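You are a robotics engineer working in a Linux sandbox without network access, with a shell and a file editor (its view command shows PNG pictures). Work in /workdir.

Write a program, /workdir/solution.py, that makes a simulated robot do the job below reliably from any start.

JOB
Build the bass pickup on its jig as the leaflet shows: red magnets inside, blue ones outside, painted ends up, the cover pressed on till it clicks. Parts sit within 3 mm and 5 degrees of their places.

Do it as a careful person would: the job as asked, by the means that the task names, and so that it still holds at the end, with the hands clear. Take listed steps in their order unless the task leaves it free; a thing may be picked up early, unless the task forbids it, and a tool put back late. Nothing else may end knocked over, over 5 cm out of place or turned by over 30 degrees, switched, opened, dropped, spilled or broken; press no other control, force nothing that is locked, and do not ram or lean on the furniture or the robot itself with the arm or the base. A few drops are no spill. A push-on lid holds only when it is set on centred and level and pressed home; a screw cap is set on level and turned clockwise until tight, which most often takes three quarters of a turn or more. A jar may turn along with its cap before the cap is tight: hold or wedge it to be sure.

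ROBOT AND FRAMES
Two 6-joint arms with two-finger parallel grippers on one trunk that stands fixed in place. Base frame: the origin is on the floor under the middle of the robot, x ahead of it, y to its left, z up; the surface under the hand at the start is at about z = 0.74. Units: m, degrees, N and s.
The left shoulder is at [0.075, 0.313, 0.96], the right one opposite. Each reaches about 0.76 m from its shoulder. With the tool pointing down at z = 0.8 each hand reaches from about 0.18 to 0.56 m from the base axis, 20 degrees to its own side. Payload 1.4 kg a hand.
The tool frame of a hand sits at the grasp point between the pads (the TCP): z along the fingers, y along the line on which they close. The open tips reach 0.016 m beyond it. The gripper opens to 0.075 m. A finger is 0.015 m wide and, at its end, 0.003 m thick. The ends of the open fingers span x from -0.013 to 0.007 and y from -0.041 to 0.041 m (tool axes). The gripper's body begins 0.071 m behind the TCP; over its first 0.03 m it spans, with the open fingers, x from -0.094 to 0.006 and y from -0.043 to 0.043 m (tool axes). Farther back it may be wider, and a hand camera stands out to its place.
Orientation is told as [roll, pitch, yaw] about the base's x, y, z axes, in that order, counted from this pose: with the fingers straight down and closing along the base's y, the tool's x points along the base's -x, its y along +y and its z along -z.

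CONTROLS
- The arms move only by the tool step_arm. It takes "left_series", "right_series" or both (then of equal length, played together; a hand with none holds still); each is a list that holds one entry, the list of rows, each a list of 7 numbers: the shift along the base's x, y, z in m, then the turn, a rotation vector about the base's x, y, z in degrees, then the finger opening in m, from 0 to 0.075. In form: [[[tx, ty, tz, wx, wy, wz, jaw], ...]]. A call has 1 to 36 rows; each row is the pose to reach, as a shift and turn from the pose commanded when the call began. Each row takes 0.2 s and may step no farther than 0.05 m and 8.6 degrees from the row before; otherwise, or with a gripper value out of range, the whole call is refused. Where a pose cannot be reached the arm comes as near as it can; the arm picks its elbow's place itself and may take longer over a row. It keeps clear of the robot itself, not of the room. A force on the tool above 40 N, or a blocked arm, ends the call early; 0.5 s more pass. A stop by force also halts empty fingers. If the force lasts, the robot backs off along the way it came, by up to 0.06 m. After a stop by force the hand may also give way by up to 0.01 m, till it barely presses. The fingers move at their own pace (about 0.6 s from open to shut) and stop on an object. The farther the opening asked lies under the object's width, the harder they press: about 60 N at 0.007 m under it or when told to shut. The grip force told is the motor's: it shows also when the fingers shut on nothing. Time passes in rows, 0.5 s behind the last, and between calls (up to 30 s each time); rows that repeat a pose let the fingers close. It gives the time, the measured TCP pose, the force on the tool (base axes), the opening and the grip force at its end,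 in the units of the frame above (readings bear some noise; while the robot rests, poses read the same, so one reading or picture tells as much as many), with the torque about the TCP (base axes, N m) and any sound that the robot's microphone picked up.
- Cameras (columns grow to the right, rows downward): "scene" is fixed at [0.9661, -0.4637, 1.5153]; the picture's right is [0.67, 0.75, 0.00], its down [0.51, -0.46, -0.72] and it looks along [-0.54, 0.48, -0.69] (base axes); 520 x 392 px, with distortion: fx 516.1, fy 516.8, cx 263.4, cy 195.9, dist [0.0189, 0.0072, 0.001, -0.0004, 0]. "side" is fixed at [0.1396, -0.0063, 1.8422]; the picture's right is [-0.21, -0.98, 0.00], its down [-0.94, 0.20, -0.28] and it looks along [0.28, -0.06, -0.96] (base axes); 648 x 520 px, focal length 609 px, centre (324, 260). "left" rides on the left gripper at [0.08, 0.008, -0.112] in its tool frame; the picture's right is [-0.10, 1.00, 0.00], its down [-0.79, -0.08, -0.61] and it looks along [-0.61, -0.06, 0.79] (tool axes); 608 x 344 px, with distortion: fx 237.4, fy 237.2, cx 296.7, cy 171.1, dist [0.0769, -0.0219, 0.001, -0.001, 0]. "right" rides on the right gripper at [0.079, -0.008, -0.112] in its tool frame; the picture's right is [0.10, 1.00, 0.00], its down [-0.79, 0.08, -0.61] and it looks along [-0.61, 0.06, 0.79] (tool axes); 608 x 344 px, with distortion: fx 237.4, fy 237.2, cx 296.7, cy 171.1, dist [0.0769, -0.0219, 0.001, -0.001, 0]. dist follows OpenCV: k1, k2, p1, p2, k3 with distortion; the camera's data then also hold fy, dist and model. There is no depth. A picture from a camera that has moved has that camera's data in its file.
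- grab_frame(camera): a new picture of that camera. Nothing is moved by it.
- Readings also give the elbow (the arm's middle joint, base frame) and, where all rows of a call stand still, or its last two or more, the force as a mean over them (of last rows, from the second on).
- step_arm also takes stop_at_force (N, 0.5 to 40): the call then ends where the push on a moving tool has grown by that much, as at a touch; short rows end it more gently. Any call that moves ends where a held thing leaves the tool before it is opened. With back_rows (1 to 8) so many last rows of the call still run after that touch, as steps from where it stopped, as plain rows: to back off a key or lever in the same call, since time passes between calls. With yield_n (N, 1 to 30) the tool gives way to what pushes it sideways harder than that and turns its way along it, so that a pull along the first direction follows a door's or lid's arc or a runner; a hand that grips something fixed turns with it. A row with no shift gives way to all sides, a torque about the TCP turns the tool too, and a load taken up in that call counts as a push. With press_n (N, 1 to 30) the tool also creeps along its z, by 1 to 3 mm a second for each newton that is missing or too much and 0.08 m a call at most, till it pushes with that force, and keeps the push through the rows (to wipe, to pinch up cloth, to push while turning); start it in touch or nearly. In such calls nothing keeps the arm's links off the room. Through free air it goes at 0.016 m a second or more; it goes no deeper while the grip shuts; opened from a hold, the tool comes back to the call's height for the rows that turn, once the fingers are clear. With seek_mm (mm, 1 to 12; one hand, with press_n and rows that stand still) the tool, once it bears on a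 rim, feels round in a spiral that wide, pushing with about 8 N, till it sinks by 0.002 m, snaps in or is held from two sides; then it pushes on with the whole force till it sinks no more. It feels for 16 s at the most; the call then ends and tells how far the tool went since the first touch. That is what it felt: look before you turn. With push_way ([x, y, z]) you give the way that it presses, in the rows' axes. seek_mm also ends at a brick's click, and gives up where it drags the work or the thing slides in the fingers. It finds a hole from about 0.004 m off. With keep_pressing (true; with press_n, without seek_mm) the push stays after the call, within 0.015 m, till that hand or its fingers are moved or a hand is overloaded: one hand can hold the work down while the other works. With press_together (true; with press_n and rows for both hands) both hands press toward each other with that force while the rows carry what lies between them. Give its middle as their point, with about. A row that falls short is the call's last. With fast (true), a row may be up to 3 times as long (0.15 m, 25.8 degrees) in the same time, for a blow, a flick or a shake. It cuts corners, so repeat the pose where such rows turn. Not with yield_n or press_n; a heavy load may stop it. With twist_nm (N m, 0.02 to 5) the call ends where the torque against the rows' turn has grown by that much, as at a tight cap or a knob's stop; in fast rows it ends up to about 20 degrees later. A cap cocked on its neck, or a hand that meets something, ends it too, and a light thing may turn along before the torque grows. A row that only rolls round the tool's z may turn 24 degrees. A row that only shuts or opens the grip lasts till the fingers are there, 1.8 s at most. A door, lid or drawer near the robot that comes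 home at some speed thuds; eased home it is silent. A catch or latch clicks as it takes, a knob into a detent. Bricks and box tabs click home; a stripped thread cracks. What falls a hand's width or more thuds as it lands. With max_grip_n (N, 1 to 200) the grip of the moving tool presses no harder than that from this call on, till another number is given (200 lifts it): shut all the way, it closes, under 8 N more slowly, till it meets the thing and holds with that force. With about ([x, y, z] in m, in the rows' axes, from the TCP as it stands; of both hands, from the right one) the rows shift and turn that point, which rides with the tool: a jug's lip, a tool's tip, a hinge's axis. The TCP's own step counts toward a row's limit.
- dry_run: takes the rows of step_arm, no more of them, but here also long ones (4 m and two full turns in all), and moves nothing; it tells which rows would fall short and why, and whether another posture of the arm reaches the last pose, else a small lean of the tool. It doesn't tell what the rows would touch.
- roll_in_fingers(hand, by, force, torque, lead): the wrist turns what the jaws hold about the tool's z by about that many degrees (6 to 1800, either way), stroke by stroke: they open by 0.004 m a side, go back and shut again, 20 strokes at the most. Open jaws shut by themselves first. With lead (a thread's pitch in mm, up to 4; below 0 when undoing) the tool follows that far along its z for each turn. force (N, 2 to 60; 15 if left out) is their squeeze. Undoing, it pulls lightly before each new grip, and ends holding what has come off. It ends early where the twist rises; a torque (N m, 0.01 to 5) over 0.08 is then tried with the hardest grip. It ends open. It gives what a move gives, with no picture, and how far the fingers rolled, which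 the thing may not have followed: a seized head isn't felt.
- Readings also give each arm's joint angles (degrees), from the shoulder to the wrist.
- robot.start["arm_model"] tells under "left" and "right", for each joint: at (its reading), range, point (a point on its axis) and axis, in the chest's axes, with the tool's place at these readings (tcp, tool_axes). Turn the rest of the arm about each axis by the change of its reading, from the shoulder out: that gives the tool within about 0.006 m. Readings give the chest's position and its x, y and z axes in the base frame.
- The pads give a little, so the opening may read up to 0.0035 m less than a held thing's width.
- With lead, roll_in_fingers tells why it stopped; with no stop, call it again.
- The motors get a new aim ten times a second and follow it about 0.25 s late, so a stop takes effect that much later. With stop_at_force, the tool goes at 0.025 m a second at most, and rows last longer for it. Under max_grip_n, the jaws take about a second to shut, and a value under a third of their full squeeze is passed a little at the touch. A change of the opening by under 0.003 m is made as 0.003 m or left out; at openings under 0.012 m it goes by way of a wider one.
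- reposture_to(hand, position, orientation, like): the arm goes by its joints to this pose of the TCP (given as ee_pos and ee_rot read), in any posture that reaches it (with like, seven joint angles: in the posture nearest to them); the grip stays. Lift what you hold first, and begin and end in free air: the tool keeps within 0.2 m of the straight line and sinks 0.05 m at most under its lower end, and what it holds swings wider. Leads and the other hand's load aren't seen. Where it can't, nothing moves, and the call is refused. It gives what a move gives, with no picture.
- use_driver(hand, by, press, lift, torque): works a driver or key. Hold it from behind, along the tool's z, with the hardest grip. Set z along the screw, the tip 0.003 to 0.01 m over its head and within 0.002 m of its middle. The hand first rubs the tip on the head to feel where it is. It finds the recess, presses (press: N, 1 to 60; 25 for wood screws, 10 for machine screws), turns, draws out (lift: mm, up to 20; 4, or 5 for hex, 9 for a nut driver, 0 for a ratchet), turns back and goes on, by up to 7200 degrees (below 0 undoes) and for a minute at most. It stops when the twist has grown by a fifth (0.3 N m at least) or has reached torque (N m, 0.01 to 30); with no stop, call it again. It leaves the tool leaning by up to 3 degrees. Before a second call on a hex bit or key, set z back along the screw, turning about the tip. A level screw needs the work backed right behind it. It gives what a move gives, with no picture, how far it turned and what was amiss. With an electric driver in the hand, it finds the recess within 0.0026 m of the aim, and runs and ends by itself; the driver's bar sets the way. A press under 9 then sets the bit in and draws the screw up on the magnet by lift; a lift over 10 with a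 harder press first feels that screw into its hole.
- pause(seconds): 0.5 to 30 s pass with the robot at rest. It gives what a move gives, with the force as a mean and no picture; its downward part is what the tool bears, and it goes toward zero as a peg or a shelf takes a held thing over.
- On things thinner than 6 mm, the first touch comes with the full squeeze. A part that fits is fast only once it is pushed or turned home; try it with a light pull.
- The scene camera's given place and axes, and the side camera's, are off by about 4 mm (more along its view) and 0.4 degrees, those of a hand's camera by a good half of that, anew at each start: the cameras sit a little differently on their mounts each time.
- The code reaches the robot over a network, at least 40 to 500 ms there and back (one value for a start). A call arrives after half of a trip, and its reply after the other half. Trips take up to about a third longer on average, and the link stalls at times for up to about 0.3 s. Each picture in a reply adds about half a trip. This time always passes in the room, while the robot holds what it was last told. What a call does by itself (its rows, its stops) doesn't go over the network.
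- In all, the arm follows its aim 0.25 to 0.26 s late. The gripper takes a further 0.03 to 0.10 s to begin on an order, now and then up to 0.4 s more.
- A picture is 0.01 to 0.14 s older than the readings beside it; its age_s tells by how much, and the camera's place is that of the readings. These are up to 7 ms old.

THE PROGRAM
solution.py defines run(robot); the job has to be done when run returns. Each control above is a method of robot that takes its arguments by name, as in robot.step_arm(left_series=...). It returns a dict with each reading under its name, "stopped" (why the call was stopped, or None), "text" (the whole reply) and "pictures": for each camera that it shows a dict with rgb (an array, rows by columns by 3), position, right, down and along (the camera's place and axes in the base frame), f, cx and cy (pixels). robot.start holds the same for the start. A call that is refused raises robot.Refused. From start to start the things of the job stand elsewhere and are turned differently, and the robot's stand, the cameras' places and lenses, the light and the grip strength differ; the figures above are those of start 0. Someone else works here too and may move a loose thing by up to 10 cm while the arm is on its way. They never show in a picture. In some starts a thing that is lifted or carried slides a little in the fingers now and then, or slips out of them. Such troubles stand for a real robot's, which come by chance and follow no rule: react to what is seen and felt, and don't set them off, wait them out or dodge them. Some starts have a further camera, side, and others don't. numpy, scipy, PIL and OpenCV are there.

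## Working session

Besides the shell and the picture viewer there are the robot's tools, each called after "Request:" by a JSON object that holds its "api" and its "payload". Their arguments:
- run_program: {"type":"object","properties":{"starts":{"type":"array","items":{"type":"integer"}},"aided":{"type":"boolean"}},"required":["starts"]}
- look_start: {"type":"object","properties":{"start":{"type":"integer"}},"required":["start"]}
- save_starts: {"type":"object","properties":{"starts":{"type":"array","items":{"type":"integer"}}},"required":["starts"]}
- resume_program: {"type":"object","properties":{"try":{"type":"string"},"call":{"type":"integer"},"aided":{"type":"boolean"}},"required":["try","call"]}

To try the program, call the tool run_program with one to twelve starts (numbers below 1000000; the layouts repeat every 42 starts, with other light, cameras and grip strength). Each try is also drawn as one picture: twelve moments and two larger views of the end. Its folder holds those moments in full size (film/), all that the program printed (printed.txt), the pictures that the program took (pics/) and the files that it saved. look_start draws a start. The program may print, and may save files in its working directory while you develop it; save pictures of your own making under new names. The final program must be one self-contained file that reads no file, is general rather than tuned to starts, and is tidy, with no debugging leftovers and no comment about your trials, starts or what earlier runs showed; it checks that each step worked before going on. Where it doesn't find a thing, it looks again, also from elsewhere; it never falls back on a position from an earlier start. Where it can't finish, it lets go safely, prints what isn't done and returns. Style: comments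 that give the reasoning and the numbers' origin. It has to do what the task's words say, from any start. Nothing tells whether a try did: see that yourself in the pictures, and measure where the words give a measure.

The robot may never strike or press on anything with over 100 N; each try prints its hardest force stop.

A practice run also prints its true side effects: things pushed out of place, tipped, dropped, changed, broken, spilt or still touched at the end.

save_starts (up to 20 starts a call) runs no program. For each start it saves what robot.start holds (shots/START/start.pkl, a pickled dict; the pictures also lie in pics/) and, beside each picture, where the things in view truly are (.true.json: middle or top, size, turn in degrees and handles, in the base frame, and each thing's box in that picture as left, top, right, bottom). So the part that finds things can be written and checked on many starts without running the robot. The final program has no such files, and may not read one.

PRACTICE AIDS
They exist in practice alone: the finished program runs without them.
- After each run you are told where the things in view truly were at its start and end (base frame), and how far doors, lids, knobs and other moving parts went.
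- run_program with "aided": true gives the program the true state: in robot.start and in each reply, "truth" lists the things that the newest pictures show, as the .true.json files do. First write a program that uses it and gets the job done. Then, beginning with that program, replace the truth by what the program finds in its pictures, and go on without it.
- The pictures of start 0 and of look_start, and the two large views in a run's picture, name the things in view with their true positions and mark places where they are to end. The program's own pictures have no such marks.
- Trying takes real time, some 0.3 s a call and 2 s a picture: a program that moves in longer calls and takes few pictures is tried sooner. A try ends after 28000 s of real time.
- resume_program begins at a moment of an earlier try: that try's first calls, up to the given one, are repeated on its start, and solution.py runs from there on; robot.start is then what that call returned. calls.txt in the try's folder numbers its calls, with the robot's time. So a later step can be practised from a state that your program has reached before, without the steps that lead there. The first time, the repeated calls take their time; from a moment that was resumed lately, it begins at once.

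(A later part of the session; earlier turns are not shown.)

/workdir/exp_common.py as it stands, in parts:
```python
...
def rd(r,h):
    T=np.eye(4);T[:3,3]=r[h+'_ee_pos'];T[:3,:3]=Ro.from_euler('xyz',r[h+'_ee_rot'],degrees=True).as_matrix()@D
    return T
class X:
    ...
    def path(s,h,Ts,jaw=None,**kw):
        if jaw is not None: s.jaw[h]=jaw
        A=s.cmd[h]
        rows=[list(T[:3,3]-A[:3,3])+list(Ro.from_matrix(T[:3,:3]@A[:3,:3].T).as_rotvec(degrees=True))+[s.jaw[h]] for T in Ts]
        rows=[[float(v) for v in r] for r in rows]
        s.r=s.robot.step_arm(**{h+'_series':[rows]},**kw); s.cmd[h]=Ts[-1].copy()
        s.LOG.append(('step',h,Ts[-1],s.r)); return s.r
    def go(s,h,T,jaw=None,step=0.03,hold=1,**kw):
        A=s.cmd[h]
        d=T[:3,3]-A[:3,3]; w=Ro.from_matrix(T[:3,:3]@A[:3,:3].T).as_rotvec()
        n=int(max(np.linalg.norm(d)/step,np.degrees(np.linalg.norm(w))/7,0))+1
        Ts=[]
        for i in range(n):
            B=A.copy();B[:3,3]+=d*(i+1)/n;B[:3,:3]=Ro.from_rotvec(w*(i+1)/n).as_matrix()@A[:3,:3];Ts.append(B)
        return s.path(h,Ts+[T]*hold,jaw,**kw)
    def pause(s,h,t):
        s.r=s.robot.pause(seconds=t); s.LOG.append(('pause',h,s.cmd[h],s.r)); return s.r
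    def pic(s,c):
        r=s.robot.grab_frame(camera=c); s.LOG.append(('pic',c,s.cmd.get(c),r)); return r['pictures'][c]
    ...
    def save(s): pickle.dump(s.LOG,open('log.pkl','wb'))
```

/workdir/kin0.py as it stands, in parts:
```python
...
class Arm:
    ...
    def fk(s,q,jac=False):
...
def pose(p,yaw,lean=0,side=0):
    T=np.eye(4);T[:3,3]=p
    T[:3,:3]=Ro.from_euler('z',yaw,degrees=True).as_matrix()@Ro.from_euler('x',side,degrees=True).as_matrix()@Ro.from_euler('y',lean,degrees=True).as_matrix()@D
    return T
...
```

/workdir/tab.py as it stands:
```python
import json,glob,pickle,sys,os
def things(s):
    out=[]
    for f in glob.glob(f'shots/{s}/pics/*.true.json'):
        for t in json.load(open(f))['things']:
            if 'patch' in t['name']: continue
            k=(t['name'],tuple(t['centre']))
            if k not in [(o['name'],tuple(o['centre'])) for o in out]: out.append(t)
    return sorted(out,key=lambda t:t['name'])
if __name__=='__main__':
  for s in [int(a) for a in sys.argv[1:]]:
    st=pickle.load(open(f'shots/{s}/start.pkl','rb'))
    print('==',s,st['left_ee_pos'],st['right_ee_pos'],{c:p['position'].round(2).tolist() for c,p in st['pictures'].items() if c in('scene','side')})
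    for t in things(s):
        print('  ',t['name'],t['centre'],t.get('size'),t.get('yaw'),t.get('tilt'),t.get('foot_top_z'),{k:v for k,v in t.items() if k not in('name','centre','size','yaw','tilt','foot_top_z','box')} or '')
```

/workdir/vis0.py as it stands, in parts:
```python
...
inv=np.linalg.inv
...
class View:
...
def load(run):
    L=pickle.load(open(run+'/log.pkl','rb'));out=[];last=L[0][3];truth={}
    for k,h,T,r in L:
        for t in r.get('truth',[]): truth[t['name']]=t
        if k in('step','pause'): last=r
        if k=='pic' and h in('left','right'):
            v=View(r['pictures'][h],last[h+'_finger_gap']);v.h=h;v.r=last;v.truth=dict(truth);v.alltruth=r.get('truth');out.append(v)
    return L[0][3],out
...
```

View /workdir/v/a.png

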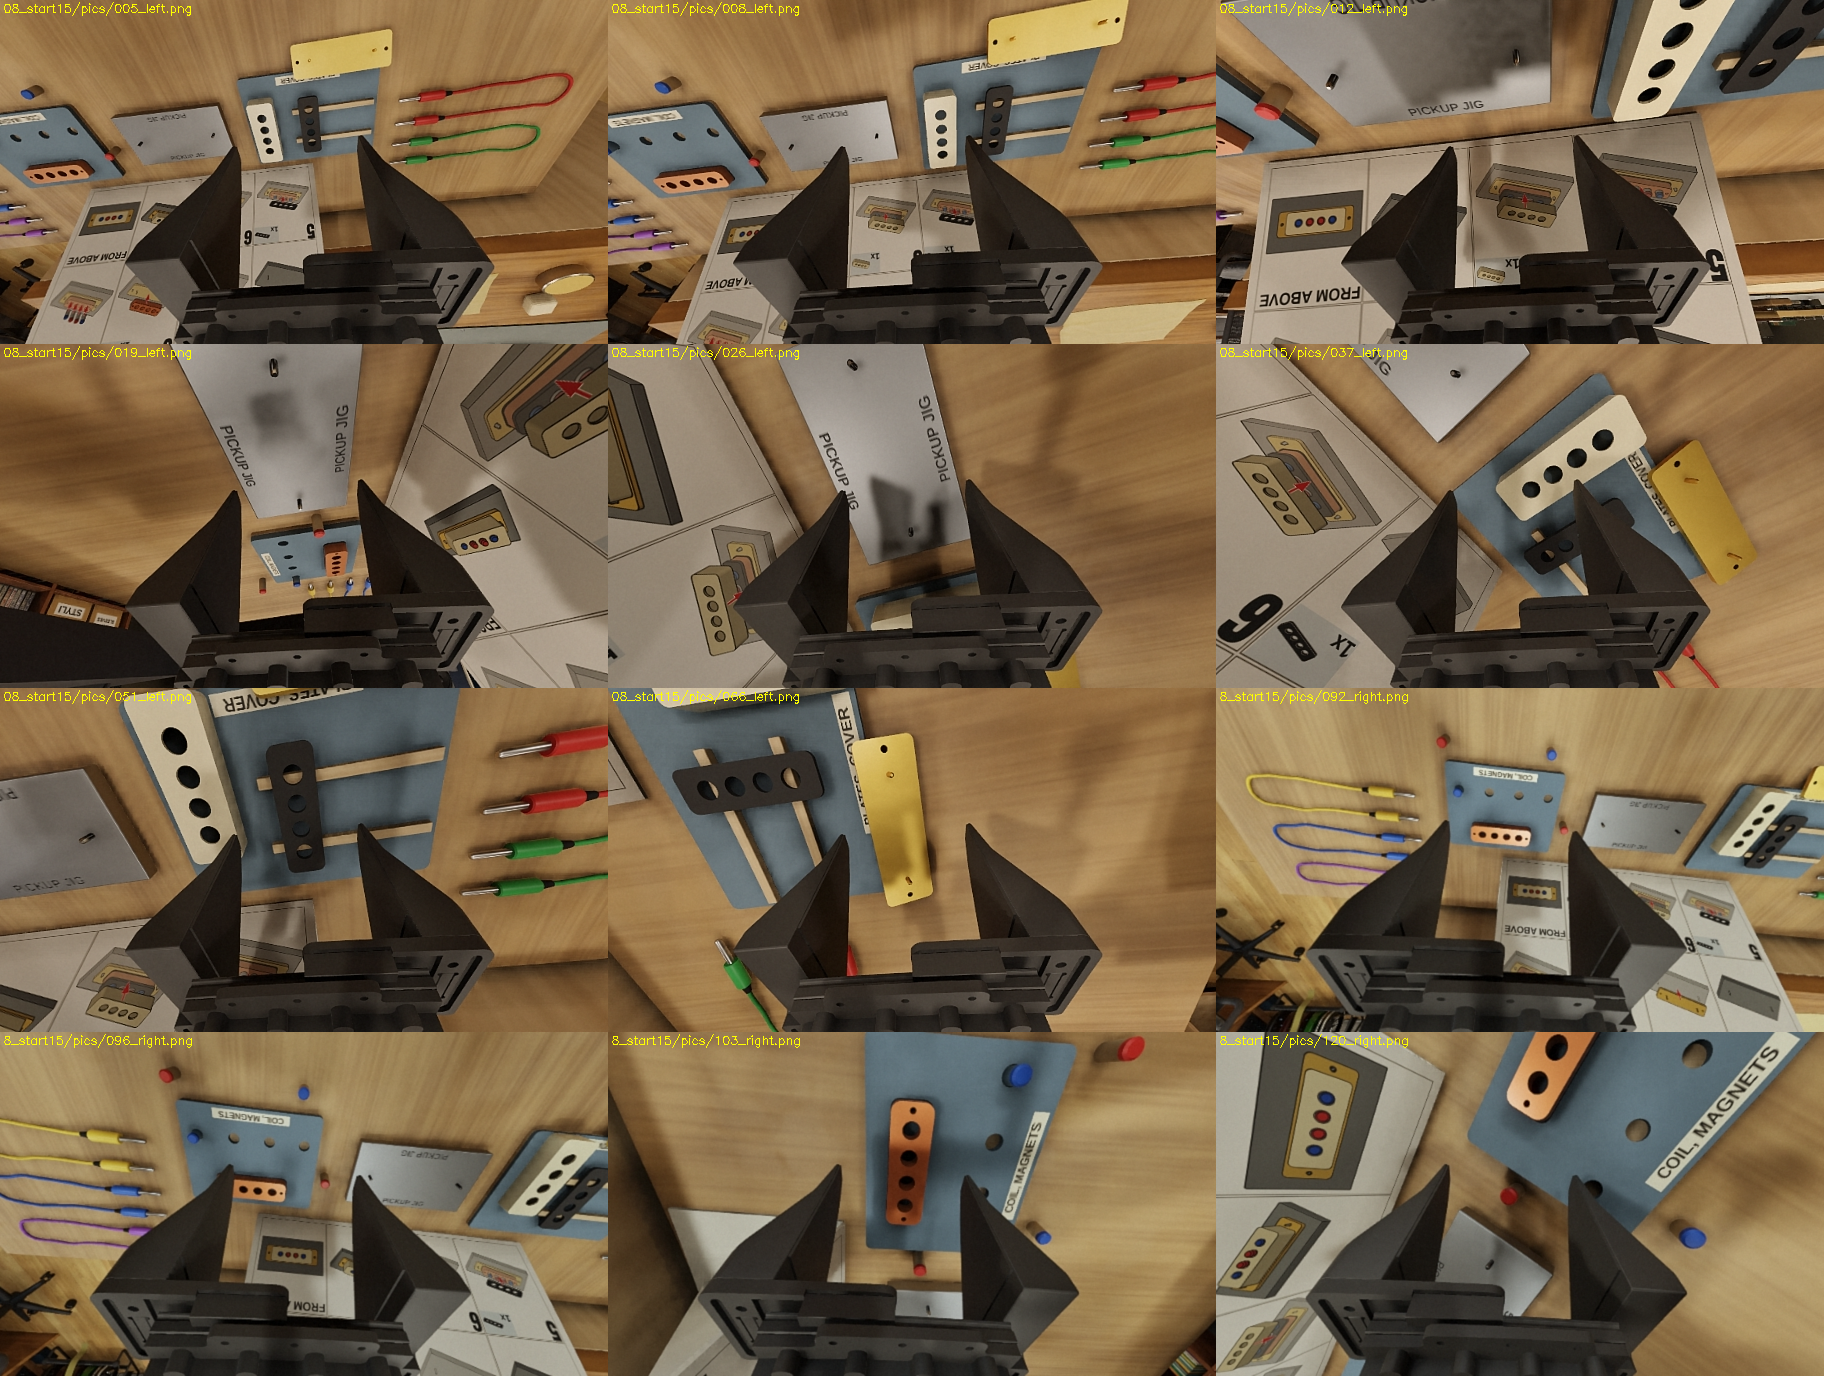

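```bash
cd /workdir && python3 tab.py 15 && cat > solution.py <<'E'
import sys; sys.path.insert(0,'/workdir')
from exp_common import *
np.set_printoptions(precision=2,suppress=True,linewidth=170)
def run(robot):
    x=X(robot); h='left'; a=x.arm[h]; rng=np.random.default_rng(1)
    x.go('right',pose([.28,-.35,.98],0,0))
    x.go(h,pose([.38,.2,.92],0,0),jaw=.04)
    x.go(h,pose([.44,.07,.86],-90,-10),hold=3)
    T0=pose([.465,.05,.80],-90,-10)
    q0=x.q(h,T0); qu=x.q(h,pose([.465,.05,.82],-90,-10)); print(np.degrees(q0),np.degrees(qu-q0))
    def err(T):
        R=rd(x.r,h); return np.r_[(R[:3,3]-T[:3,3])*1e3,Ro.from_matrix(R[:3,:3]@T[:3,:3].T).as_rotvec(degrees=True)],np.degrees(x.q(h)-x.q(h,T))
    sg=np.sign(qu-q0); sg[[0,4,5]]=1
    for name,amp,prof,hold in(('A',[2,4,2.5,3,3,3],[1,1,.66,.33,0],3),('B',[2,4,2.5,3,3,3],[1,1,0],3),('C',[2,4,2.5,3,3,3],[1,1,.7,.45,.25,.15,.1,.05,0],3)):
        E=[]
        for k in range(7):
            T=T0.copy();T[:3,3]+=rng.normal(size=3)*.001;T[:3,:3]=Ro.from_rotvec(rng.normal(size=3)*.005).as_matrix()@T[:3,:3]
            q=x.q(h,T); d=np.radians(amp)*sg
            x.path(h,[a.fk(q+d*.5)]+[a.fk(q+d*f) for f in prof]+[T]*hold)
            e=err(T);x.pause(h,1.5);e2=err(T);E.append(e2[0]);print(name,e[0],e2[0],e2[1]);x.pic(h)
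        print(name,'std',np.std(E,0))
    # stop-and-go descent from the last pose
    for k in range(3):
        T=T0.copy();T[2,3]+=.012;q=x.q(h,T)
        x.path(h,[a.fk(q+d*f) for f in[.5,1,1,.66,.33,0]]+[T]*3);print('top',*err(T));x.pic(h)
        for s in([.003]*4,[.006]*2,[.012])[k]:
            T=T.copy();T[2,3]-=s;x.go(h,T,step=.003,hold=3);print('down',s,*err(T));x.pic(h)
    x.save()
E
```

```text
== 15 [0.2993, 0.1527, 1.0053] [0.2664, -0.0604, 1.0094] {'scene': [0.17, 0.76, 1.33], 'side': [0.8, 0.39, 1.54]}
   brass baseplate [0.383, 0.312, 0.754] [0.13, 0.042, 0.015] -90.0 18 [0.74, 0.767] 
   copper coil [0.505, -0.165, 0.759] [0.095, 0.03, 0.014] -90.0 0 [0.752, 0.766] 
   magnet board [0.47, -0.165, 0.746] [0.17, 0.135, 0.012] -90.0 0 [0.74, 0.752] 
   pickup cover [0.477, 0.192, 0.76] [0.103, 0.037, 0.021] 0.0 0 [0.75, 0.771] 
   pickup jig [0.47, 0.05, 0.753] [0.16, 0.09, 0.027] -90.0 0 [0.74, 0.767] 
   pickup leaflet [0.634, 0.05, 0.883] [0.42, 0.145, 0.287] -90.0 0 [0.74, 1.027] 
   plate board [0.47, 0.265, 0.748] [0.2, 0.15, 0.017] -90.0 0 [0.74, 0.757] 
   short magnet [0.378, -0.107, 0.752] [0.012, 0.012, 0.023] -50.0 0 [0.74, 0.763] 
   short magnet [0.44, -0.231, 0.756] [0.012, 0.012, 0.023] -90.0 0 [0.745, 0.768] 
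   tall magnet [0.485, -0.066, 0.753] [0.012, 0.012, 0.026] 158.0 0 [0.74, 0.766] 
   tall magnet [0.378, -0.248, 0.753] [0.012, 0.012, 0.026] 49.0 0 [0.74, 0.766] 
   top plate [0.477, 0.262, 0.759] [0.096, 0.03, 0.004] 0.0 0 [0.757, 0.761] 
```

Request:
{"api": "run_program", "payload": {"starts": [15], "aided": true}}

```text
start 15: the program crashed; ended at 8 s after 4 calls; force stops 0; side effects: none; picture: runs/009_start15/film.png
truly, at the start (base frame, m): brass baseplate middle [0.383, 0.312, 0.754], turned -90.0 degrees; copper coil middle [0.505, -0.165, 0.759], turned -90.0 degrees; short magnet middle [0.378, -0.107, 0.752], turned -50.0 degrees; tall magnet middle [0.485, -0.066, 0.753], turned 158.0 degrees; tall magnet middle [0.378, -0.248, 0.753], turned 49.0 degrees; short magnet middle [0.44, -0.231, 0.756], turned -90.0 degrees; top plate middle [0.477, 0.262, 0.759], turned 0.0 degrees; pickup cover middle [0.477, 0.192, 0.76], turned 0.0 degrees; pickup jig middle [0.47, 0.05, 0.753], turned -90.0 degrees; plate board middle [0.47, 0.265, 0.748], turned -90.0 degrees; magnet board middle [0.47, -0.165, 0.746], turned -90.0 degrees; pickup leaflet middle [0.634, 0.05, 0.883], turned -90.0 degrees; red patch plug middle [0.46, 0.435, 0.747], turned -178.0 degrees; yellow patch plug middle [0.46, -0.336, 0.747], turned 2.0 degrees; red patch plug middle [0.5, 0.435, 0.747], turned -178.0 degrees; yellow patch plug middle [0.5, -0.336, 0.747], turned 2.0 degrees
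truly, at the end (base frame, m): brass baseplate middle [0.383, 0.312, 0.754], turned -90.0 degrees; copper coil middle [0.505, -0.165, 0.759], turned -90.0 degrees; short magnet middle [0.378, -0.107, 0.752], turned -50.0 degrees; tall magnet middle [0.485, -0.066, 0.753], turned 158.0 degrees; tall magnet middle [0.378, -0.248, 0.753], turned 49.0 degrees; short magnet middle [0.44, -0.231, 0.756], turned -90.0 degrees; top plate middle [0.477, 0.262, 0.759], turned 0.0 degrees; pickup cover middle [0.477, 0.192, 0.76], turned 0.0 degrees; pickup jig middle [0.47, 0.05, 0.753], turned -90.0 degrees; pickup leaflet middle [0.634, 0.05, 0.883], turned -90.0 degrees; plate board middle [0.47, 0.265, 0.748], turned -90.0 degrees; magnet board middle [0.47, -0.165, 0.746], turned -90.0 degrees; yellow patch plug middle [0.46, -0.336, 0.747], turned 2.0 degrees; yellow patch plug middle [0.5, -0.336, 0.747], turned 2.0 degrees; guitar neck middle [0.765, 0.1, 0.872], turned 90.0 degrees; middle fret middle [0.765, 0.1, 0.885], slid to 0.0 (shut 0.0, open 0.002)
truly, parts that move: middle fret slides from 0 (shut) to 2 (open) mm: 0 at the start, 0 to 0 on the way, 0 at the end
[ 33.14  54.17  65.55  54.77  81.64 -56.45] [-0.   -1.38 -2.12  3.49 -0.   -0.  ]
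Traceback (most recent call last):
  File "solution.py", line 19, in run
    x.path(h,[a.fk(q+d*.5)]+[a.fk(q+d*f) for f in prof]+[T]*hold)
    ~~~~~~^^^^^^^^^^^^^^^^^^^^^^^^^^^^^^^^^^^^^^^^^^^^^^^^^^^^^^^
  File "/workdir/exp_common.py", line 18, in path
    s.r=s.robot.step_arm(**{h+'_series':[rows]},**kw); s.cmd[h]=Ts[-1].copy()
        ~~~~~~~~~~~~~~~~^^^^^^^^^^^^^^^^^^^^^^^^^^^^^
Refused: row 1 steps farther than a row can; nothing moved
```

```bash
cd /workdir && sed -i 's/^    q0=x.q(h,T0); qu/    x.go(h,T0,hold=3);q0=x.q(h,T0); qu/' solution.py && python3 - <<'E'
s=open('exp_common.py').read()
s=s.replace("""        A=s.cmd[h]
        rows=[list(T""","""        A=s.cmd[h]; U=[];P=A
        for T in Ts:
            d=T[:3,3]-P[:3,3]; w=Ro.from_matrix(T[:3,:3]@P[:3,:3].T).as_rotvec()
            n=int(max(np.linalg.norm(d)/.049,np.degrees(np.linalg.norm(w))/8.5,0))+1
            for i in range(n):
                B=P.copy();B[:3,3]+=d*(i+1)/n;B[:3,:3]=Ro.from_rotvec(w*(i+1)/n).as_matrix()@P[:3,:3];U.append(B)
            P=T
        Ts=U
        rows=[list(T""")
open('exp_common.py','w').write(s)
E
```

```text
(no output)
```

Request:
{"api": "run_program", "payload": {"starts": [15], "aided": true}}

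```text
start 15: the program ran to its end; ended at 130 s after 87 calls; force stops 0; side effects: none; picture: runs/010_start15/film.png
truly, at the start (base frame, m): brass baseplate middle [0.383, 0.312, 0.754], turned -90.0 degrees; copper coil middle [0.505, -0.165, 0.759], turned -90.0 degrees; short magnet middle [0.378, -0.107, 0.752], turned -50.0 degrees; tall magnet middle [0.485, -0.066, 0.753], turned 158.0 degrees; tall magnet middle [0.378, -0.248, 0.753], turned 49.0 degrees; short magnet middle [0.44, -0.231, 0.756], turned -90.0 degrees; top plate middle [0.477, 0.262, 0.759], turned 0.0 degrees; pickup cover middle [0.477, 0.192, 0.76], turned 0.0 degrees; pickup jig middle [0.47, 0.05, 0.753], turned -90.0 degrees; plate board middle [0.47, 0.265, 0.748], turned -90.0 degrees; magnet board middle [0.47, -0.165, 0.746], turned -90.0 degrees; pickup leaflet middle [0.634, 0.05, 0.883], turned -90.0 degrees; red patch plug middle [0.46, 0.435, 0.747], turned -178.0 degrees; yellow patch plug middle [0.46, -0.336, 0.747], turned 2.0 degrees; red patch plug middle [0.5, 0.435, 0.747], turned -178.0 degrees; yellow patch plug middle [0.5, -0.336, 0.747], turned 2.0 degrees
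truly, at the end (base frame, m): brass baseplate middle [0.383, 0.312, 0.754], turned -90.0 degrees; copper coil middle [0.505, -0.165, 0.759], turned -90.0 degrees; short magnet middle [0.378, -0.107, 0.752], turned -50.0 degrees; tall magnet middle [0.485, -0.066, 0.753], turned 158.0 degrees; tall magnet middle [0.378, -0.248, 0.753], turned 49.0 degrees; short magnet middle [0.44, -0.231, 0.756], turned -90.0 degrees; top plate middle [0.477, 0.262, 0.759], turned 0.0 degrees; pickup cover middle [0.477, 0.192, 0.76], turned 0.0 degrees; pickup jig middle [0.47, 0.05, 0.753], turned -90.0 degrees; pickup leaflet middle [0.634, 0.05, 0.883], turned -90.0 degrees; magnet board middle [0.47, -0.165, 0.746], turned -90.0 degrees; plate board middle [0.47, 0.265, 0.748], turned -90.0 degrees; yellow patch plug middle [0.46, -0.336, 0.747], turned 2.0 degrees; guitar neck middle [0.765, 0.1, 0.872], turned 90.0 degrees; middle fret middle [0.765, 0.1, 0.885], slid to 0.0 (shut 0.0, open 0.002); yellow patch plug middle [0.5, -0.336, 0.747], turned 2.0 degrees
truly, parts that move: middle fret slides from 0 (shut) to 2 (open) mm: 0 at the start, 0 to 0 on the way, 0 at the end
.16 12.7  -0.03 -1.29  0.47] [ 0.32 -1.37 -0.37  0.55  0.77  0.72]
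B [ 1.41  0.61 10.18  0.24 -1.    0.58] [ 1.41  0.71  9.98  0.24 -1.    0.58] [ 0.09 -1.3   0.13  0.38  0.8   0.61]
B [ 0.32 -2.73 10.59  0.2  -1.02  0.33] [ 0.32 -2.63 10.19  0.2  -1.02  0.33] [ 0.49 -1.12 -0.25  0.53  0.82  0.75]
B [ 0.95 -3.17 14.98  0.02 -1.43  0.48] [ 0.95 -2.87 14.48  0.02 -1.34  0.47] [ 0.48 -1.68 -0.22  0.67  0.85  0.87]
B [-1.54 -2.86  9.55  0.23 -0.94  0.19] [-1.44 -2.66  9.35  0.23 -0.94  0.19] [ 0.6  -1.39  0.44  0.18  0.78  0.73]
B [ 3.41 -3.65 12.95  0.14 -1.38  0.48] [ 3.31 -3.45 12.65  0.14 -1.28  0.46] [ 0.41 -0.79 -1.44  1.13  0.91  0.79]
B [ 2.71 -4.65 13.82 -0.06 -1.21  0.44] [ 2.61 -4.45 13.52  0.04 -1.21  0.44] [ 0.51 -0.85 -1.54  1.29  0.8   0.87]
B std [1.46 1.48 1.84 0.1  0.15 0.12]
C [ 0.42 -2.68 12.74  0.3  -1.11  0.04] [ 0.42 -2.48 12.44  0.3  -1.11  0.04] [ 0.52 -1.32 -0.4   0.89  0.91  0.47]
C [ 1.42 -2.86 11.59  0.07 -1.09  0.38] [ 1.42 -2.66 11.39  0.07 -0.99  0.37] [ 0.38 -1.02 -0.73  0.86  0.67  0.69]
C [ 0.74 -3.73 12.33  0.31 -1.19  0.29] [ 0.74 -3.43 12.03  0.31 -1.19  0.29] [ 0.61 -1.15 -0.62  0.84  1.01  0.81]
C [ 2.63 -4.17 12.98 -0.02 -1.33  0.51] [ 2.53 -3.87 12.68  0.08 -1.33  0.51] [ 0.49 -0.98 -1.1   0.89  0.9   0.92]
C [ 2.15 -2.59 13.29  0.06 -1.42  0.21] [ 2.05 -2.49 12.99  0.06 -1.32  0.3 ] [ 0.39 -1.33 -0.5   0.68  0.85  0.6 ]
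C [ 2.37 -4.11 13.11 -0.03 -1.38  0.4 ] [ 2.27 -3.81 12.81 -0.03 -1.38  0.4 ] [ 0.48 -1.19 -0.74  0.66  0.83  0.81]
C [ 1.58 -3.48 12.37  0.12 -1.42  0.3 ] [ 1.58 -3.18 12.07  0.12 -1.42  0.3 ] [ 0.51 -1.34 -0.27  0.38  0.96  0.74]
C std [0.72 0.56 0.51 0.12 0.14 0.13]
top [ 1.5  -2.6  12.    0.1  -0.98  0.47] [ 0.37 -0.92 -1.05  1.1   0.71  0.79]
down 0.003 [ 2.7  -3.   14.3   0.   -1.28  0.43] [ 0.37 -1.1  -1.25  1.18  0.79  0.72]
down 0.003 [ 2.8  -2.8  14.2  -0.1  -1.28  0.43] [ 0.31 -1.2  -1.05  1.03  0.7   0.67]
down 0.003 [ 2.9  -2.9  13.6  -0.1  -1.28  0.43] [ 0.31 -1.15 -1.    0.93  0.7   0.68]
down 0.003 [ 2.5  -2.5  12.9   0.   -1.18  0.41] [ 0.31 -1.12 -0.89  0.94  0.72  0.65]
top [ 1.1  -2.1  12.5   0.4  -1.18  0.6 ] [ 0.48 -1.11 -0.8   1.01  1.09  0.98]
down 0.006 [ 1.8  -2.7  13.8   0.1  -1.18  0.41] [ 0.4  -1.19 -0.96  1.12  0.82  0.74]
down 0.006 [ 3.1  -3.7  14.    0.1  -1.38  0.34] [ 0.46 -1.01 -1.35  1.16  0.92  0.71]
top [ 1.3  -2.1  11.8   0.2  -0.99  0.17] [ 0.37 -0.97 -0.9   1.1   0.76  0.47]
down 0.012 [ 2.6  -3.   13.9  -0.   -1.28  0.13] [ 0.37 -1.19 -0.99  1.05  0.75  0.43]
```

```bash
cd /workdir && cat runs/010_start15/printed.txt | head -30; python3 - <<'E'
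import pickle
L=pickle.load(open('runs/010_start15/log.pkl','rb'))
print(L[8][3]['text'])
E
```

```text
[ 33.14  54.17  65.54  54.77  81.64 -56.45] [ 0.   -1.38 -2.11  3.49  0.    0.  ]
A [ 1.55 -1.62 12.37  0.18 -1.05  0.42] [ 1.55 -1.52 12.07  0.18 -0.95  0.4 ] [ 0.28 -1.09 -0.76  1.06  0.73  0.61]
A [ 0.64 -2.18 10.34  0.32 -0.79  0.48] [ 0.94 -2.28  9.94  0.32 -0.89  0.4 ] [ 0.43 -0.83 -0.75  0.9   0.84  0.75]
A [ 2.74 -2.04 14.88 -0.17 -1.29  0.51] [ 2.74 -1.84 14.58 -0.07 -1.29  0.51] [ 0.23 -1.43 -0.72  0.93  0.73  0.67]
A [ 1.58 -2.34 12.59 -0.01 -1.36  0.59] [ 1.48 -2.24 12.19 -0.01 -1.36  0.59] [ 0.38 -1.51  0.01  0.24  0.83  0.89]
A [ 3.11 -3.21 12.17 -0.07 -1.44  0.48] [ 3.01 -3.01 11.87  0.03 -1.34  0.47] [ 0.36 -1.   -0.87  0.67  0.85  0.75]
A [ 1.98 -3.49 11.78  0.02 -1.17  0.27] [ 1.98 -3.29 11.48  0.02 -1.17  0.27] [ 0.42 -0.99 -0.8   0.73  0.73  0.63]
A [ 2.71 -1.95 12.83 -0.03 -1.22  0.57] [ 2.61 -1.75 12.53 -0.03 -1.22  0.57] [ 0.23 -1.23 -0.6   0.69  0.73  0.73]
A std [0.71 0.61 1.28 0.13 0.17 0.1 ]
B [ 2.17 -2.36 13.   -0.03 -1.29  0.47] [ 2.07 -2.16 12.7  -0.03 -1.29  0.47] [ 0.32 -1.37 -0.37  0.55  0.77  0.72]
B [ 1.41  0.61 10.18  0.24 -1.    0.58] [ 1.41  0.71  9.98  0.24 -1.    0.58] [ 0.09 -1.3   0.13  0.38  0.8   0.61]
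B [ 0.32 -2.73 10.59  0.2  -1.02  0.33] [ 0.32 -2.63 10.19  0.2  -1.02  0.33] [ 0.49 -1.12 -0.25  0.53  0.82  0.75]
B [ 0.95 -3.17 14.98  0.02 -1.43  0.48] [ 0.95 -2.87 14.48  0.02 -1.34  0.47] [ 0.48 -1.68 -0.22  0.67  0.85  0.87]
B [-1.54 -2.86  9.55  0.23 -0.94  0.19] [-1.44 -2.66  9.35  0.23 -0.94  0.19] [ 0.6  -1.39  0.44  0.18  0.78  0.73]
B [ 3.41 -3.65 12.95  0.14 -1.38  0.48] [ 3.31 -3.45 12.65  0.14 -1.28  0.46] [ 0.41 -0.79 -1.44  1.13  0.91  0.79]
B [ 2.71 -4.65 13.82 -0.06 -1.21  0.44] [ 2.61 -4.45 13.52  0.04 -1.21  0.44] [ 0.51 -0.85 -1.54  1.29  0.8   0.87]
B std [1.46 1.48 1.84 0.1  0.15 0.12]
C [ 0.42 -2.68 12.74  0.3  -1.11  0.04] [ 0.42 -2.48 12.44  0.3  -1.11  0.04] [ 0.52 -1.32 -0.4   0.89  0.91  0.47]
C [ 1.42 -2.86 11.59  0.07 -1.09  0.38] [ 1.42 -2.66 11.39  0.07 -0.99  0.37] [ 0.38 -1.02 -0.73  0.86  0.67  0.69]
C [ 0.74 -3.73 12.33  0.31 -1.19  0.29] [ 0.74 -3.43 12.03  0.31 -1.19  0.29] [ 0.61 -1.15 -0.62  0.84  1.01  0.81]
C [ 2.63 -4.17 12.98 -0.02 -1.33  0.51] [ 2.53 -3.87 12.68  0.08 -1.33  0.51] [ 0.49 -0.98 -1.1   0.89  0.9   0.92]
C [ 2.15 -2.59 13.29  0.06 -1.42  0.21] [ 2.05 -2.49 12.99  0.06 -1.32  0.3 ] [ 0.39 -1.33 -0.5   0.68  0.85  0.6 ]
C [ 2.37 -4.11 13.11 -0.03 -1.38  0.4 ] [ 2.27 -3.81 12.81 -0.03 -1.38  0.4 ] [ 0.48 -1.19 -0.74  0.66  0.83  0.81]
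C [ 1.58 -3.48 12.37  0.12 -1.42  0.3 ] [ 1.58 -3.18 12.07  0.12 -1.42  0.3 ] [ 0.51 -1.34 -0.27  0.38  0.96  0.74]
C std [0.72 0.56 0.51 0.12 0.14 0.13]
top [ 1.5  -2.6  12.    0.1  -0.98  0.47] [ 0.37 -0.92 -1.05  1.1   0.71  0.79]
down 0.003 [ 2.7  -3.   14.3   0.   -1.28  0.43] [ 0.37 -1.1  -1.25  1.18  0.79  0.72]
down 0.003 [ 2.8  -2.8  14.2  -0.1  -1.28  0.43] [ 0.31 -1.2  -1.05  1.03  0.7   0.67]
down 0.003 [ 2.9  -2.9  13.6  -0.1  -1.28  0.43] [ 0.31 -1.15 -1.    0.93  0.7   0.68]
down 0.003 [ 2.5  -2.5  12.9   0.   -1.18  0.41] [ 0.31 -1.12 -0.89  0.94  0.72  0.65]
t: 17.1
left_ee_pos: [0.4651, 0.0484, 0.8107]
left_ee_rot: [0.8, -9.6, -89.5]
left_wrist_force: [-0.1, -0.1, 1.5]
left_mean force: [0.14, -0.05, 0.83]
left_moment: [0.02, 0.02, 0.05]
left_finger_gap: 0.04
left_grip_force: 0.1
left_joint angles: [33.6, 53.2, 0.0, 64.9, 55.8, 82.5, -55.5]
left_elbow: [0.2531, 0.172, 1.1179]
right_ee_pos: [0.2793, -0.352, 0.9841]
right_ee_rot: [-0.4, 0.1, -0.2]
right_wrist_force: [-0.4, 0.7, -0.1]
right_mean force: [-0.17, 0.02, 0.18]
right_moment: [0.0, 0.04, 0.01]
right_finger_gap: 0.075
right_grip_force: 0.0
right_joint angles: [-10.9, -0.8, 0.0, 104.5, 76.3, 90.4, -10.7]
right_elbow: [0.0759, -0.303, 1.224]
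left joints allow a turn about the tool's z of: [60.0, -180.0]
chest position: [-0.0, -0.0, 0.9599]
chest axes: [[1.0, 0.0, 0.0], [0.0, 1.0, 0.0], [0.0, 0.0, 1.0]]
```

```bash
cd /workdir && cat > solution.py <<'E'
import sys; sys.path.insert(0,'/workdir')
from exp_common import *
from vis0 import View,inv
np.set_printoptions(precision=2,suppress=True,linewidth=170,floatmode='fixed',sign=' ')
def run(robot):
    x=X(robot); h='left'; a=x.arm[h]; rng=np.random.default_rng(1)
    XC=inv(rd(robot.start,h))@View(robot.start['pictures'][h]).T
    x.go('right',pose([.28,-.35,.98],0,0))
    x.go(h,pose([.38,.2,.92],0,0),jaw=.04)
    x.go(h,pose([.44,.07,.86],-90,-10),hold=3)
    T0=pose([.465,.05,.81],-90,-10)
    x.go(h,T0,hold=3);q0=np.degrees(x.q(h,T0))
    def mv(Q,hold=2,**kw):
        x.path(h,[a.fk(np.radians(q)) for q in list(Q)+[Q[-1]]*hold],**kw)
        return np.degrees(x.q(h,View(x.pic(h)).T@inv(XC)))
    sg=np.array([1,-1,-1,1,1,1.]);L=np.array([.45,1.3,.7,.9,.8,.75])
    for k in range(5):
        q=mv([q0+sg*(L*2+1)*f for f in(.5,1,1,.7,.45,.25,.15,.1,.05,0)],3);print('same',(q-q0)*sg)
    c=q0.copy()
    for s,n in((.1,10),(.25,8),(.5,6)):
        for k in range(n):
            c=c-sg*s;p=q;q=mv([c]);print('step',s,'lag',(q-c)*sg,'moved',(p-q)*sg)
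        if s==.25:
            q=mv([q0+sg*(L*2+2)*f for f in(.5,1,1,.7,.5,.35,.25)],3);c=q0+sg*(L*2+2)*.25
    for amp in(1.3,1.6,2,2.5):
        for k in range(4):
            p=q;c=q-sg*L*.5;q=mv([q-sg*L*amp,c]);print('pulse',amp,'moved',(p-q)*sg)
        sg=-sg;c=q;q=mv([c])
    for amp,n in((2,10),(2,20),(3,20),(1.6,20)):
        for k in range(4):
            c=q0+rng.normal(size=6)*.4
            q=mv([c]+[c+sg*L*(amp+(.7-amp)*i/n)*(-1)**i for i in range(n)]+[c]);print('dither',amp,n,q-c)
    x.save()
E
```

```text
(no output)
```

Request:
{"api": "run_program", "payload": {"starts": [15], "aided": true}}

```text
start 15: the program ran to its end; ended at 185 s after 136 calls; force stops 0; side effects: none; picture: runs/011_start15/film.png
truly, at the start (base frame, m): brass baseplate middle [0.383, 0.312, 0.754], turned -90.0 degrees; copper coil middle [0.505, -0.165, 0.759], turned -90.0 degrees; short magnet middle [0.378, -0.107, 0.752], turned -50.0 degrees; tall magnet middle [0.485, -0.066, 0.753], turned 158.0 degrees; tall magnet middle [0.378, -0.248, 0.753], turned 49.0 degrees; short magnet middle [0.44, -0.231, 0.756], turned -90.0 degrees; top plate middle [0.477, 0.262, 0.759], turned 0.0 degrees; pickup cover middle [0.477, 0.192, 0.76], turned 0.0 degrees; pickup jig middle [0.47, 0.05, 0.753], turned -90.0 degrees; plate board middle [0.47, 0.265, 0.748], turned -90.0 degrees; magnet board middle [0.47, -0.165, 0.746], turned -90.0 degrees; pickup leaflet middle [0.634, 0.05, 0.883], turned -90.0 degrees; red patch plug middle [0.46, 0.435, 0.747], turned -178.0 degrees; yellow patch plug middle [0.46, -0.336, 0.747], turned 2.0 degrees; red patch plug middle [0.5, 0.435, 0.747], turned -178.0 degrees; yellow patch plug middle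 [0.5, -0.336, 0.747], turned 2.0 degrees
truly, at the end (base frame, m): brass baseplate middle [0.383, 0.312, 0.754], turned -90.0 degrees; copper coil middle [0.505, -0.165, 0.759], turned -90.0 degrees; short magnet middle [0.378, -0.107, 0.752], turned -50.0 degrees; tall magnet middle [0.485, -0.066, 0.753], turned 158.0 degrees; tall magnet middle [0.378, -0.248, 0.753], turned 49.0 degrees; short magnet middle [0.44, -0.231, 0.756], turned -90.0 degrees; top plate middle [0.477, 0.262, 0.759], turned 0.0 degrees; pickup cover middle [0.477, 0.192, 0.76], turned 0.0 degrees; pickup jig middle [0.47, 0.05, 0.753], turned -90.0 degrees; pickup leaflet middle [0.634, 0.05, 0.883], turned -90.0 degrees; magnet board middle [0.47, -0.165, 0.746], turned -90.0 degrees; plate board middle [0.47, 0.265, 0.748], turned -90.0 degrees; yellow patch plug middle [0.46, -0.336, 0.747], turned 2.0 degrees; guitar neck middle [0.765, 0.1, 0.872], turned 90.0 degrees; middle fret middle [0.765, 0.1, 0.885], slid to 0.0 (shut 0.0, open 0.002); yellow patch plug middle [0.5, -0.336, 0.747], turned 2.0 degrees
truly, parts that move: middle fret slides from 0 (shut) to 2 (open) mm: 0 at the start, 0 to 0 on the way, 0 at the end
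1.58  0.24  0.39  1.09  0.65] moved [ 0.11  0.00  0.45  0.38  0.04  0.15]
step 0.25 lag [ 0.23  1.61  0.27  0.44  0.56  0.47] moved [ 0.58  0.22  0.22  0.19  0.78  0.43]
step 0.25 lag [ 0.47  1.82  0.27  0.40  0.81  0.62] moved [ 0.01  0.05  0.25  0.29 -0.00  0.10]
step 0.5 lag [ 0.39  1.40  0.26  0.51  0.67  0.54] moved [ 0.40  0.48  0.87  0.88  0.31  0.35]
step 0.5 lag [ 0.50  1.50  0.25  0.46  0.84  0.61] moved [ 0.39  0.40  0.51  0.55  0.34  0.43]
step 0.5 lag [ 0.44  1.44  0.53  0.73  0.84  0.89] moved [ 0.56  0.56  0.22  0.23  0.50  0.22]
step 0.5 lag [ 0.46  1.04  1.07  1.06  0.80  0.74] moved [ 0.48  0.90 -0.04  0.17  0.54  0.65]
step 0.5 lag [ 0.44  1.54  0.13  0.26  0.80  0.57] moved [ 0.52  0.01  1.44  1.29  0.51  0.67]
step 0.5 lag [ 0.57  1.26  0.66  0.79  0.66  0.74] moved [ 0.36  0.78 -0.03 -0.03  0.63  0.33]
pulse 1.3 moved [ 0.02 -0.05  0.24  0.27  0.02  0.05]
pulse 1.3 moved [ 0.03 -0.01  0.14  0.11  0.19  0.08]
pulse 1.3 moved [ 0.13  0.02  0.27  0.07  0.23  0.22]
pulse 1.3 moved [ 0.02 -0.02  0.63  0.46  0.08  0.16]
pulse 1.6 moved [ 0.22 -0.00  0.07  0.15  0.09  0.28]
pulse 1.6 moved [ 0.07  0.02  0.02  0.20  0.07  0.23]
pulse 1.6 moved [ 0.06 -0.04  0.12  0.42  0.07  0.20]
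pulse 1.6 moved [ 0.05  0.11 -0.16  0.21  0.07  0.21]
pulse 2 moved [ 0.19  0.20  0.47  0.43  0.31  0.22]
pulse 2 moved [ 0.11  0.16  0.35  0.40  0.38  0.29]
pulse 2 moved [ 0.19  0.16  0.36  0.43  0.34  0.32]
pulse 2 moved [ 0.23  0.11  0.33  0.32  0.38  0.35]
pulse 2.5 moved [ 0.09  0.39  0.43  0.81  0.36  0.20]
pulse 2.5 moved [ 0.11  0.50  0.36  0.94  0.33  0.23]
pulse 2.5 moved [ 0.18  0.46  0.02  0.46  0.39  0.34]
pulse 2.5 moved [ 0.17  0.69 -0.17  0.40  0.32  0.32]
dither 2 10 [ 0.08 -0.12  0.46 -0.09 -0.19 -0.10]
dither 2 10 [ 0.05  0.08  0.23 -0.12  0.03  0.04]
dither 2 10 [-0.08  0.29  0.52 -0.03 -0.07  0.09]
dither 2 10 [-0.10 -0.04  0.23  0.17 -0.08  0.09]
dither 2 20 [-0.08  0.20 -0.05  0.23 -0.09 -0.06]
dither 2 20 [-0.16 -0.13  0.14  0.02 -0.10  0.02]
dither 2 20 [ 0.08  0.03  0.46 -0.05 -0.07 -0.03]
dither 2 20 [-0.02 -0.13  0.76 -0.16 -0.05  0.01]
dither 3 20 [-0.04 -0.16  0.32 -0.04 -0.04 -0.13]
dither 3 20 [-0.07  0.15 -0.11  0.31 -0.08 -0.14]
dither 3 20 [-0.05 -0.02  0.76 -0.30 -0.09 -0.05]
dither 3 20 [-0.09  0.27 -0.19  0.32 -0.07 -0.12]
dither 1.6 20 [ 0.14  0.34 -0.03  0.44  0.26  0.17]
dither 1.6 20 [-0.05  0.74 -0.27  0.21  0.25  0.08]
dither 1.6 20 [-0.23  0.22  0.39 -0.05 -0.31 -0.27]
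dither 1.6 20 [-0.11  0.37  0.01  0.03 -0.29  0.30]
```

```bash
cd /workdir && cat runs/011_start15/printed.txt
```

```text
same [ 0.44  1.47  0.58  0.53  0.75  0.70]
same [ 0.38  1.39  0.82  0.77  0.58  0.52]
same [ 0.50  1.39  0.69  0.70  0.72  0.63]
same [ 0.45  1.36  0.38  0.61  0.76  0.67]
same [ 0.27  1.53  0.42  0.44  0.58  0.40]
step 0.1 lag [ 0.32  1.58  0.31  0.32  0.67  0.46] moved [ 0.04  0.05  0.22  0.22  0.01  0.04]
step 0.1 lag [ 0.43  1.57  0.27  0.35  0.66  0.57] moved [-0.00  0.11  0.14  0.07  0.10 -0.01]
step 0.1 lag [ 0.46  1.66 -0.07  0.27  0.77  0.65] moved [ 0.07  0.00  0.44  0.18 -0.00  0.02]
step 0.1 lag [ 0.49  1.47  0.03  0.36  0.74  0.41] moved [ 0.07  0.30 -0.01  0.02  0.12  0.34]
step 0.1 lag [ 0.54  1.57  0.11  0.44  0.84  0.46] moved [ 0.05 -0.00  0.03  0.01  0.01  0.05]
step 0.1 lag [ 0.47  1.54  0.17  0.51  0.51  0.55] moved [ 0.16  0.13  0.04  0.03  0.42  0.01]
step 0.1 lag [ 0.38  1.63  0.20  0.58  0.56  0.61] moved [ 0.19  0.00  0.07  0.03  0.06  0.05]
step 0.1 lag [ 0.41  1.71  0.15  0.34  0.64  0.60] moved [ 0.07  0.03  0.15  0.35  0.02  0.10]
step 0.1 lag [ 0.51  1.76  0.13  0.24  0.75  0.71] moved [-0.00  0.05  0.12  0.20 -0.01 -0.01]
step 0.1 lag [ 0.50  1.87  0.16  0.33  0.68  0.45] moved [ 0.11 -0.02  0.07  0.01  0.17  0.36]
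step 0.25 lag [ 0.29  1.75  0.18  0.48  0.46  0.58] moved [ 0.46  0.38  0.23  0.11  0.48  0.12]
step 0.25 lag [ 0.38  1.93 -0.30  0.05  0.68  0.64] moved [ 0.15  0.07  0.73  0.68  0.03  0.19]
step 0.25 lag [ 0.48  1.21  0.04  0.30  0.80  0.57] moved [ 0.15  0.97 -0.09  0.00  0.13  0.32]
step 0.25 lag [ 0.23  1.48  0.25  0.59  0.67  0.65] moved [ 0.50 -0.02  0.04 -0.04  0.39  0.18]
step 0.25 lag [ 0.42  1.33  0.43  0.51  0.88  0.55] moved [ 0.06  0.40  0.07  0.33  0.04  0.35]
step 0.25 lag [ 0.56  1.58  0.24  0.39  1.09  0.65] moved [ 0.11  0.00  0.45  0.38  0.04  0.15]
step 0.25 lag [ 0.23  1.61  0.27  0.44  0.56  0.47] moved [ 0.58  0.22  0.22  0.19  0.78  0.43]
step 0.25 lag [ 0.47  1.82  0.27  0.40  0.81  0.62] moved [ 0.01  0.05  0.25  0.29 -0.00  0.10]
step 0.5 lag [ 0.39  1.40  0.26  0.51  0.67  0.54] moved [ 0.40  0.48  0.87  0.88  0.31  0.35]
step 0.5 lag [ 0.50  1.50  0.25  0.46  0.84  0.61] moved [ 0.39  0.40  0.51  0.55  0.34  0.43]
step 0.5 lag [ 0.44  1.44  0.53  0.73  0.84  0.89] moved [ 0.56  0.56  0.22  0.23  0.50  0.22]
step 0.5 lag [ 0.46  1.04  1.07  1.06  0.80  0.74] moved [ 0.48  0.90 -0.04  0.17  0.54  0.65]
step 0.5 lag [ 0.44  1.54  0.13  0.26  0.80  0.57] moved [ 0.52  0.01  1.44  1.29  0.51  0.67]
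step 0.5 lag [ 0.57  1.26  0.66  0.79  0.66  0.74] moved [ 0.36  0.78 -0.03 -0.03  0.63  0.33]
pulse 1.3 moved [ 0.02 -0.05  0.24  0.27  0.02  0.05]
pulse 1.3 moved [ 0.03 -0.01  0.14  0.11  0.19  0.08]
pulse 1.3 moved [ 0.13  0.02  0.27  0.07  0.23  0.22]
pulse 1.3 moved [ 0.02 -0.02  0.63  0.46  0.08  0.16]
pulse 1.6 moved [ 0.22 -0.00  0.07  0.15  0.09  0.28]
pulse 1.6 moved [ 0.07  0.02  0.02  0.20  0.07  0.23]
pulse 1.6 moved [ 0.06 -0.04  0.12  0.42  0.07  0.20]
pulse 1.6 moved [ 0.05  0.11 -0.16  0.21  0.07  0.21]
pulse 2 moved [ 0.19  0.20  0.47  0.43  0.31  0.22]
pulse 2 moved [ 0.11  0.16  0.35  0.40  0.38  0.29]
pulse 2 moved [ 0.19  0.16  0.36  0.43  0.34  0.32]
pulse 2 moved [ 0.23  0.11  0.33  0.32  0.38  0.35]
pulse 2.5 moved [ 0.09  0.39  0.43  0.81  0.36  0.20]
pulse 2.5 moved [ 0.11  0.50  0.36  0.94  0.33  0.23]
pulse 2.5 moved [ 0.18  0.46  0.02  0.46  0.39  0.34]
pulse 2.5 moved [ 0.17  0.69 -0.17  0.40  0.32  0.32]
dither 2 10 [ 0.08 -0.12  0.46 -0.09 -0.19 -0.10]
dither 2 10 [ 0.05  0.08  0.23 -0.12  0.03  0.04]
dither 2 10 [-0.08  0.29  0.52 -0.03 -0.07  0.09]
dither 2 10 [-0.10 -0.04  0.23  0.17 -0.08  0.09]
dither 2 20 [-0.08  0.20 -0.05  0.23 -0.09 -0.06]
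dither 2 20 [-0.16 -0.13  0.14  0.02 -0.10  0.02]
dither 2 20 [ 0.08  0.03  0.46 -0.05 -0.07 -0.03]
dither 2 20 [-0.02 -0.13  0.76 -0.16 -0.05  0.01]
dither 3 20 [-0.04 -0.16  0.32 -0.04 -0.04 -0.13]
dither 3 20 [-0.07  0.15 -0.11  0.31 -0.08 -0.14]
dither 3 20 [-0.05 -0.02  0.76 -0.30 -0.09 -0.05]
dither 3 20 [-0.09  0.27 -0.19  0.32 -0.07 -0.12]
dither 1.6 20 [ 0.14  0.34 -0.03  0.44  0.26  0.17]
dither 1.6 20 [-0.05  0.74 -0.27  0.21  0.25  0.08]
dither 1.6 20 [-0.23  0.22  0.39 -0.05 -0.31 -0.27]
dither 1.6 20 [-0.11  0.37  0.01  0.03 -0.29  0.30]
```

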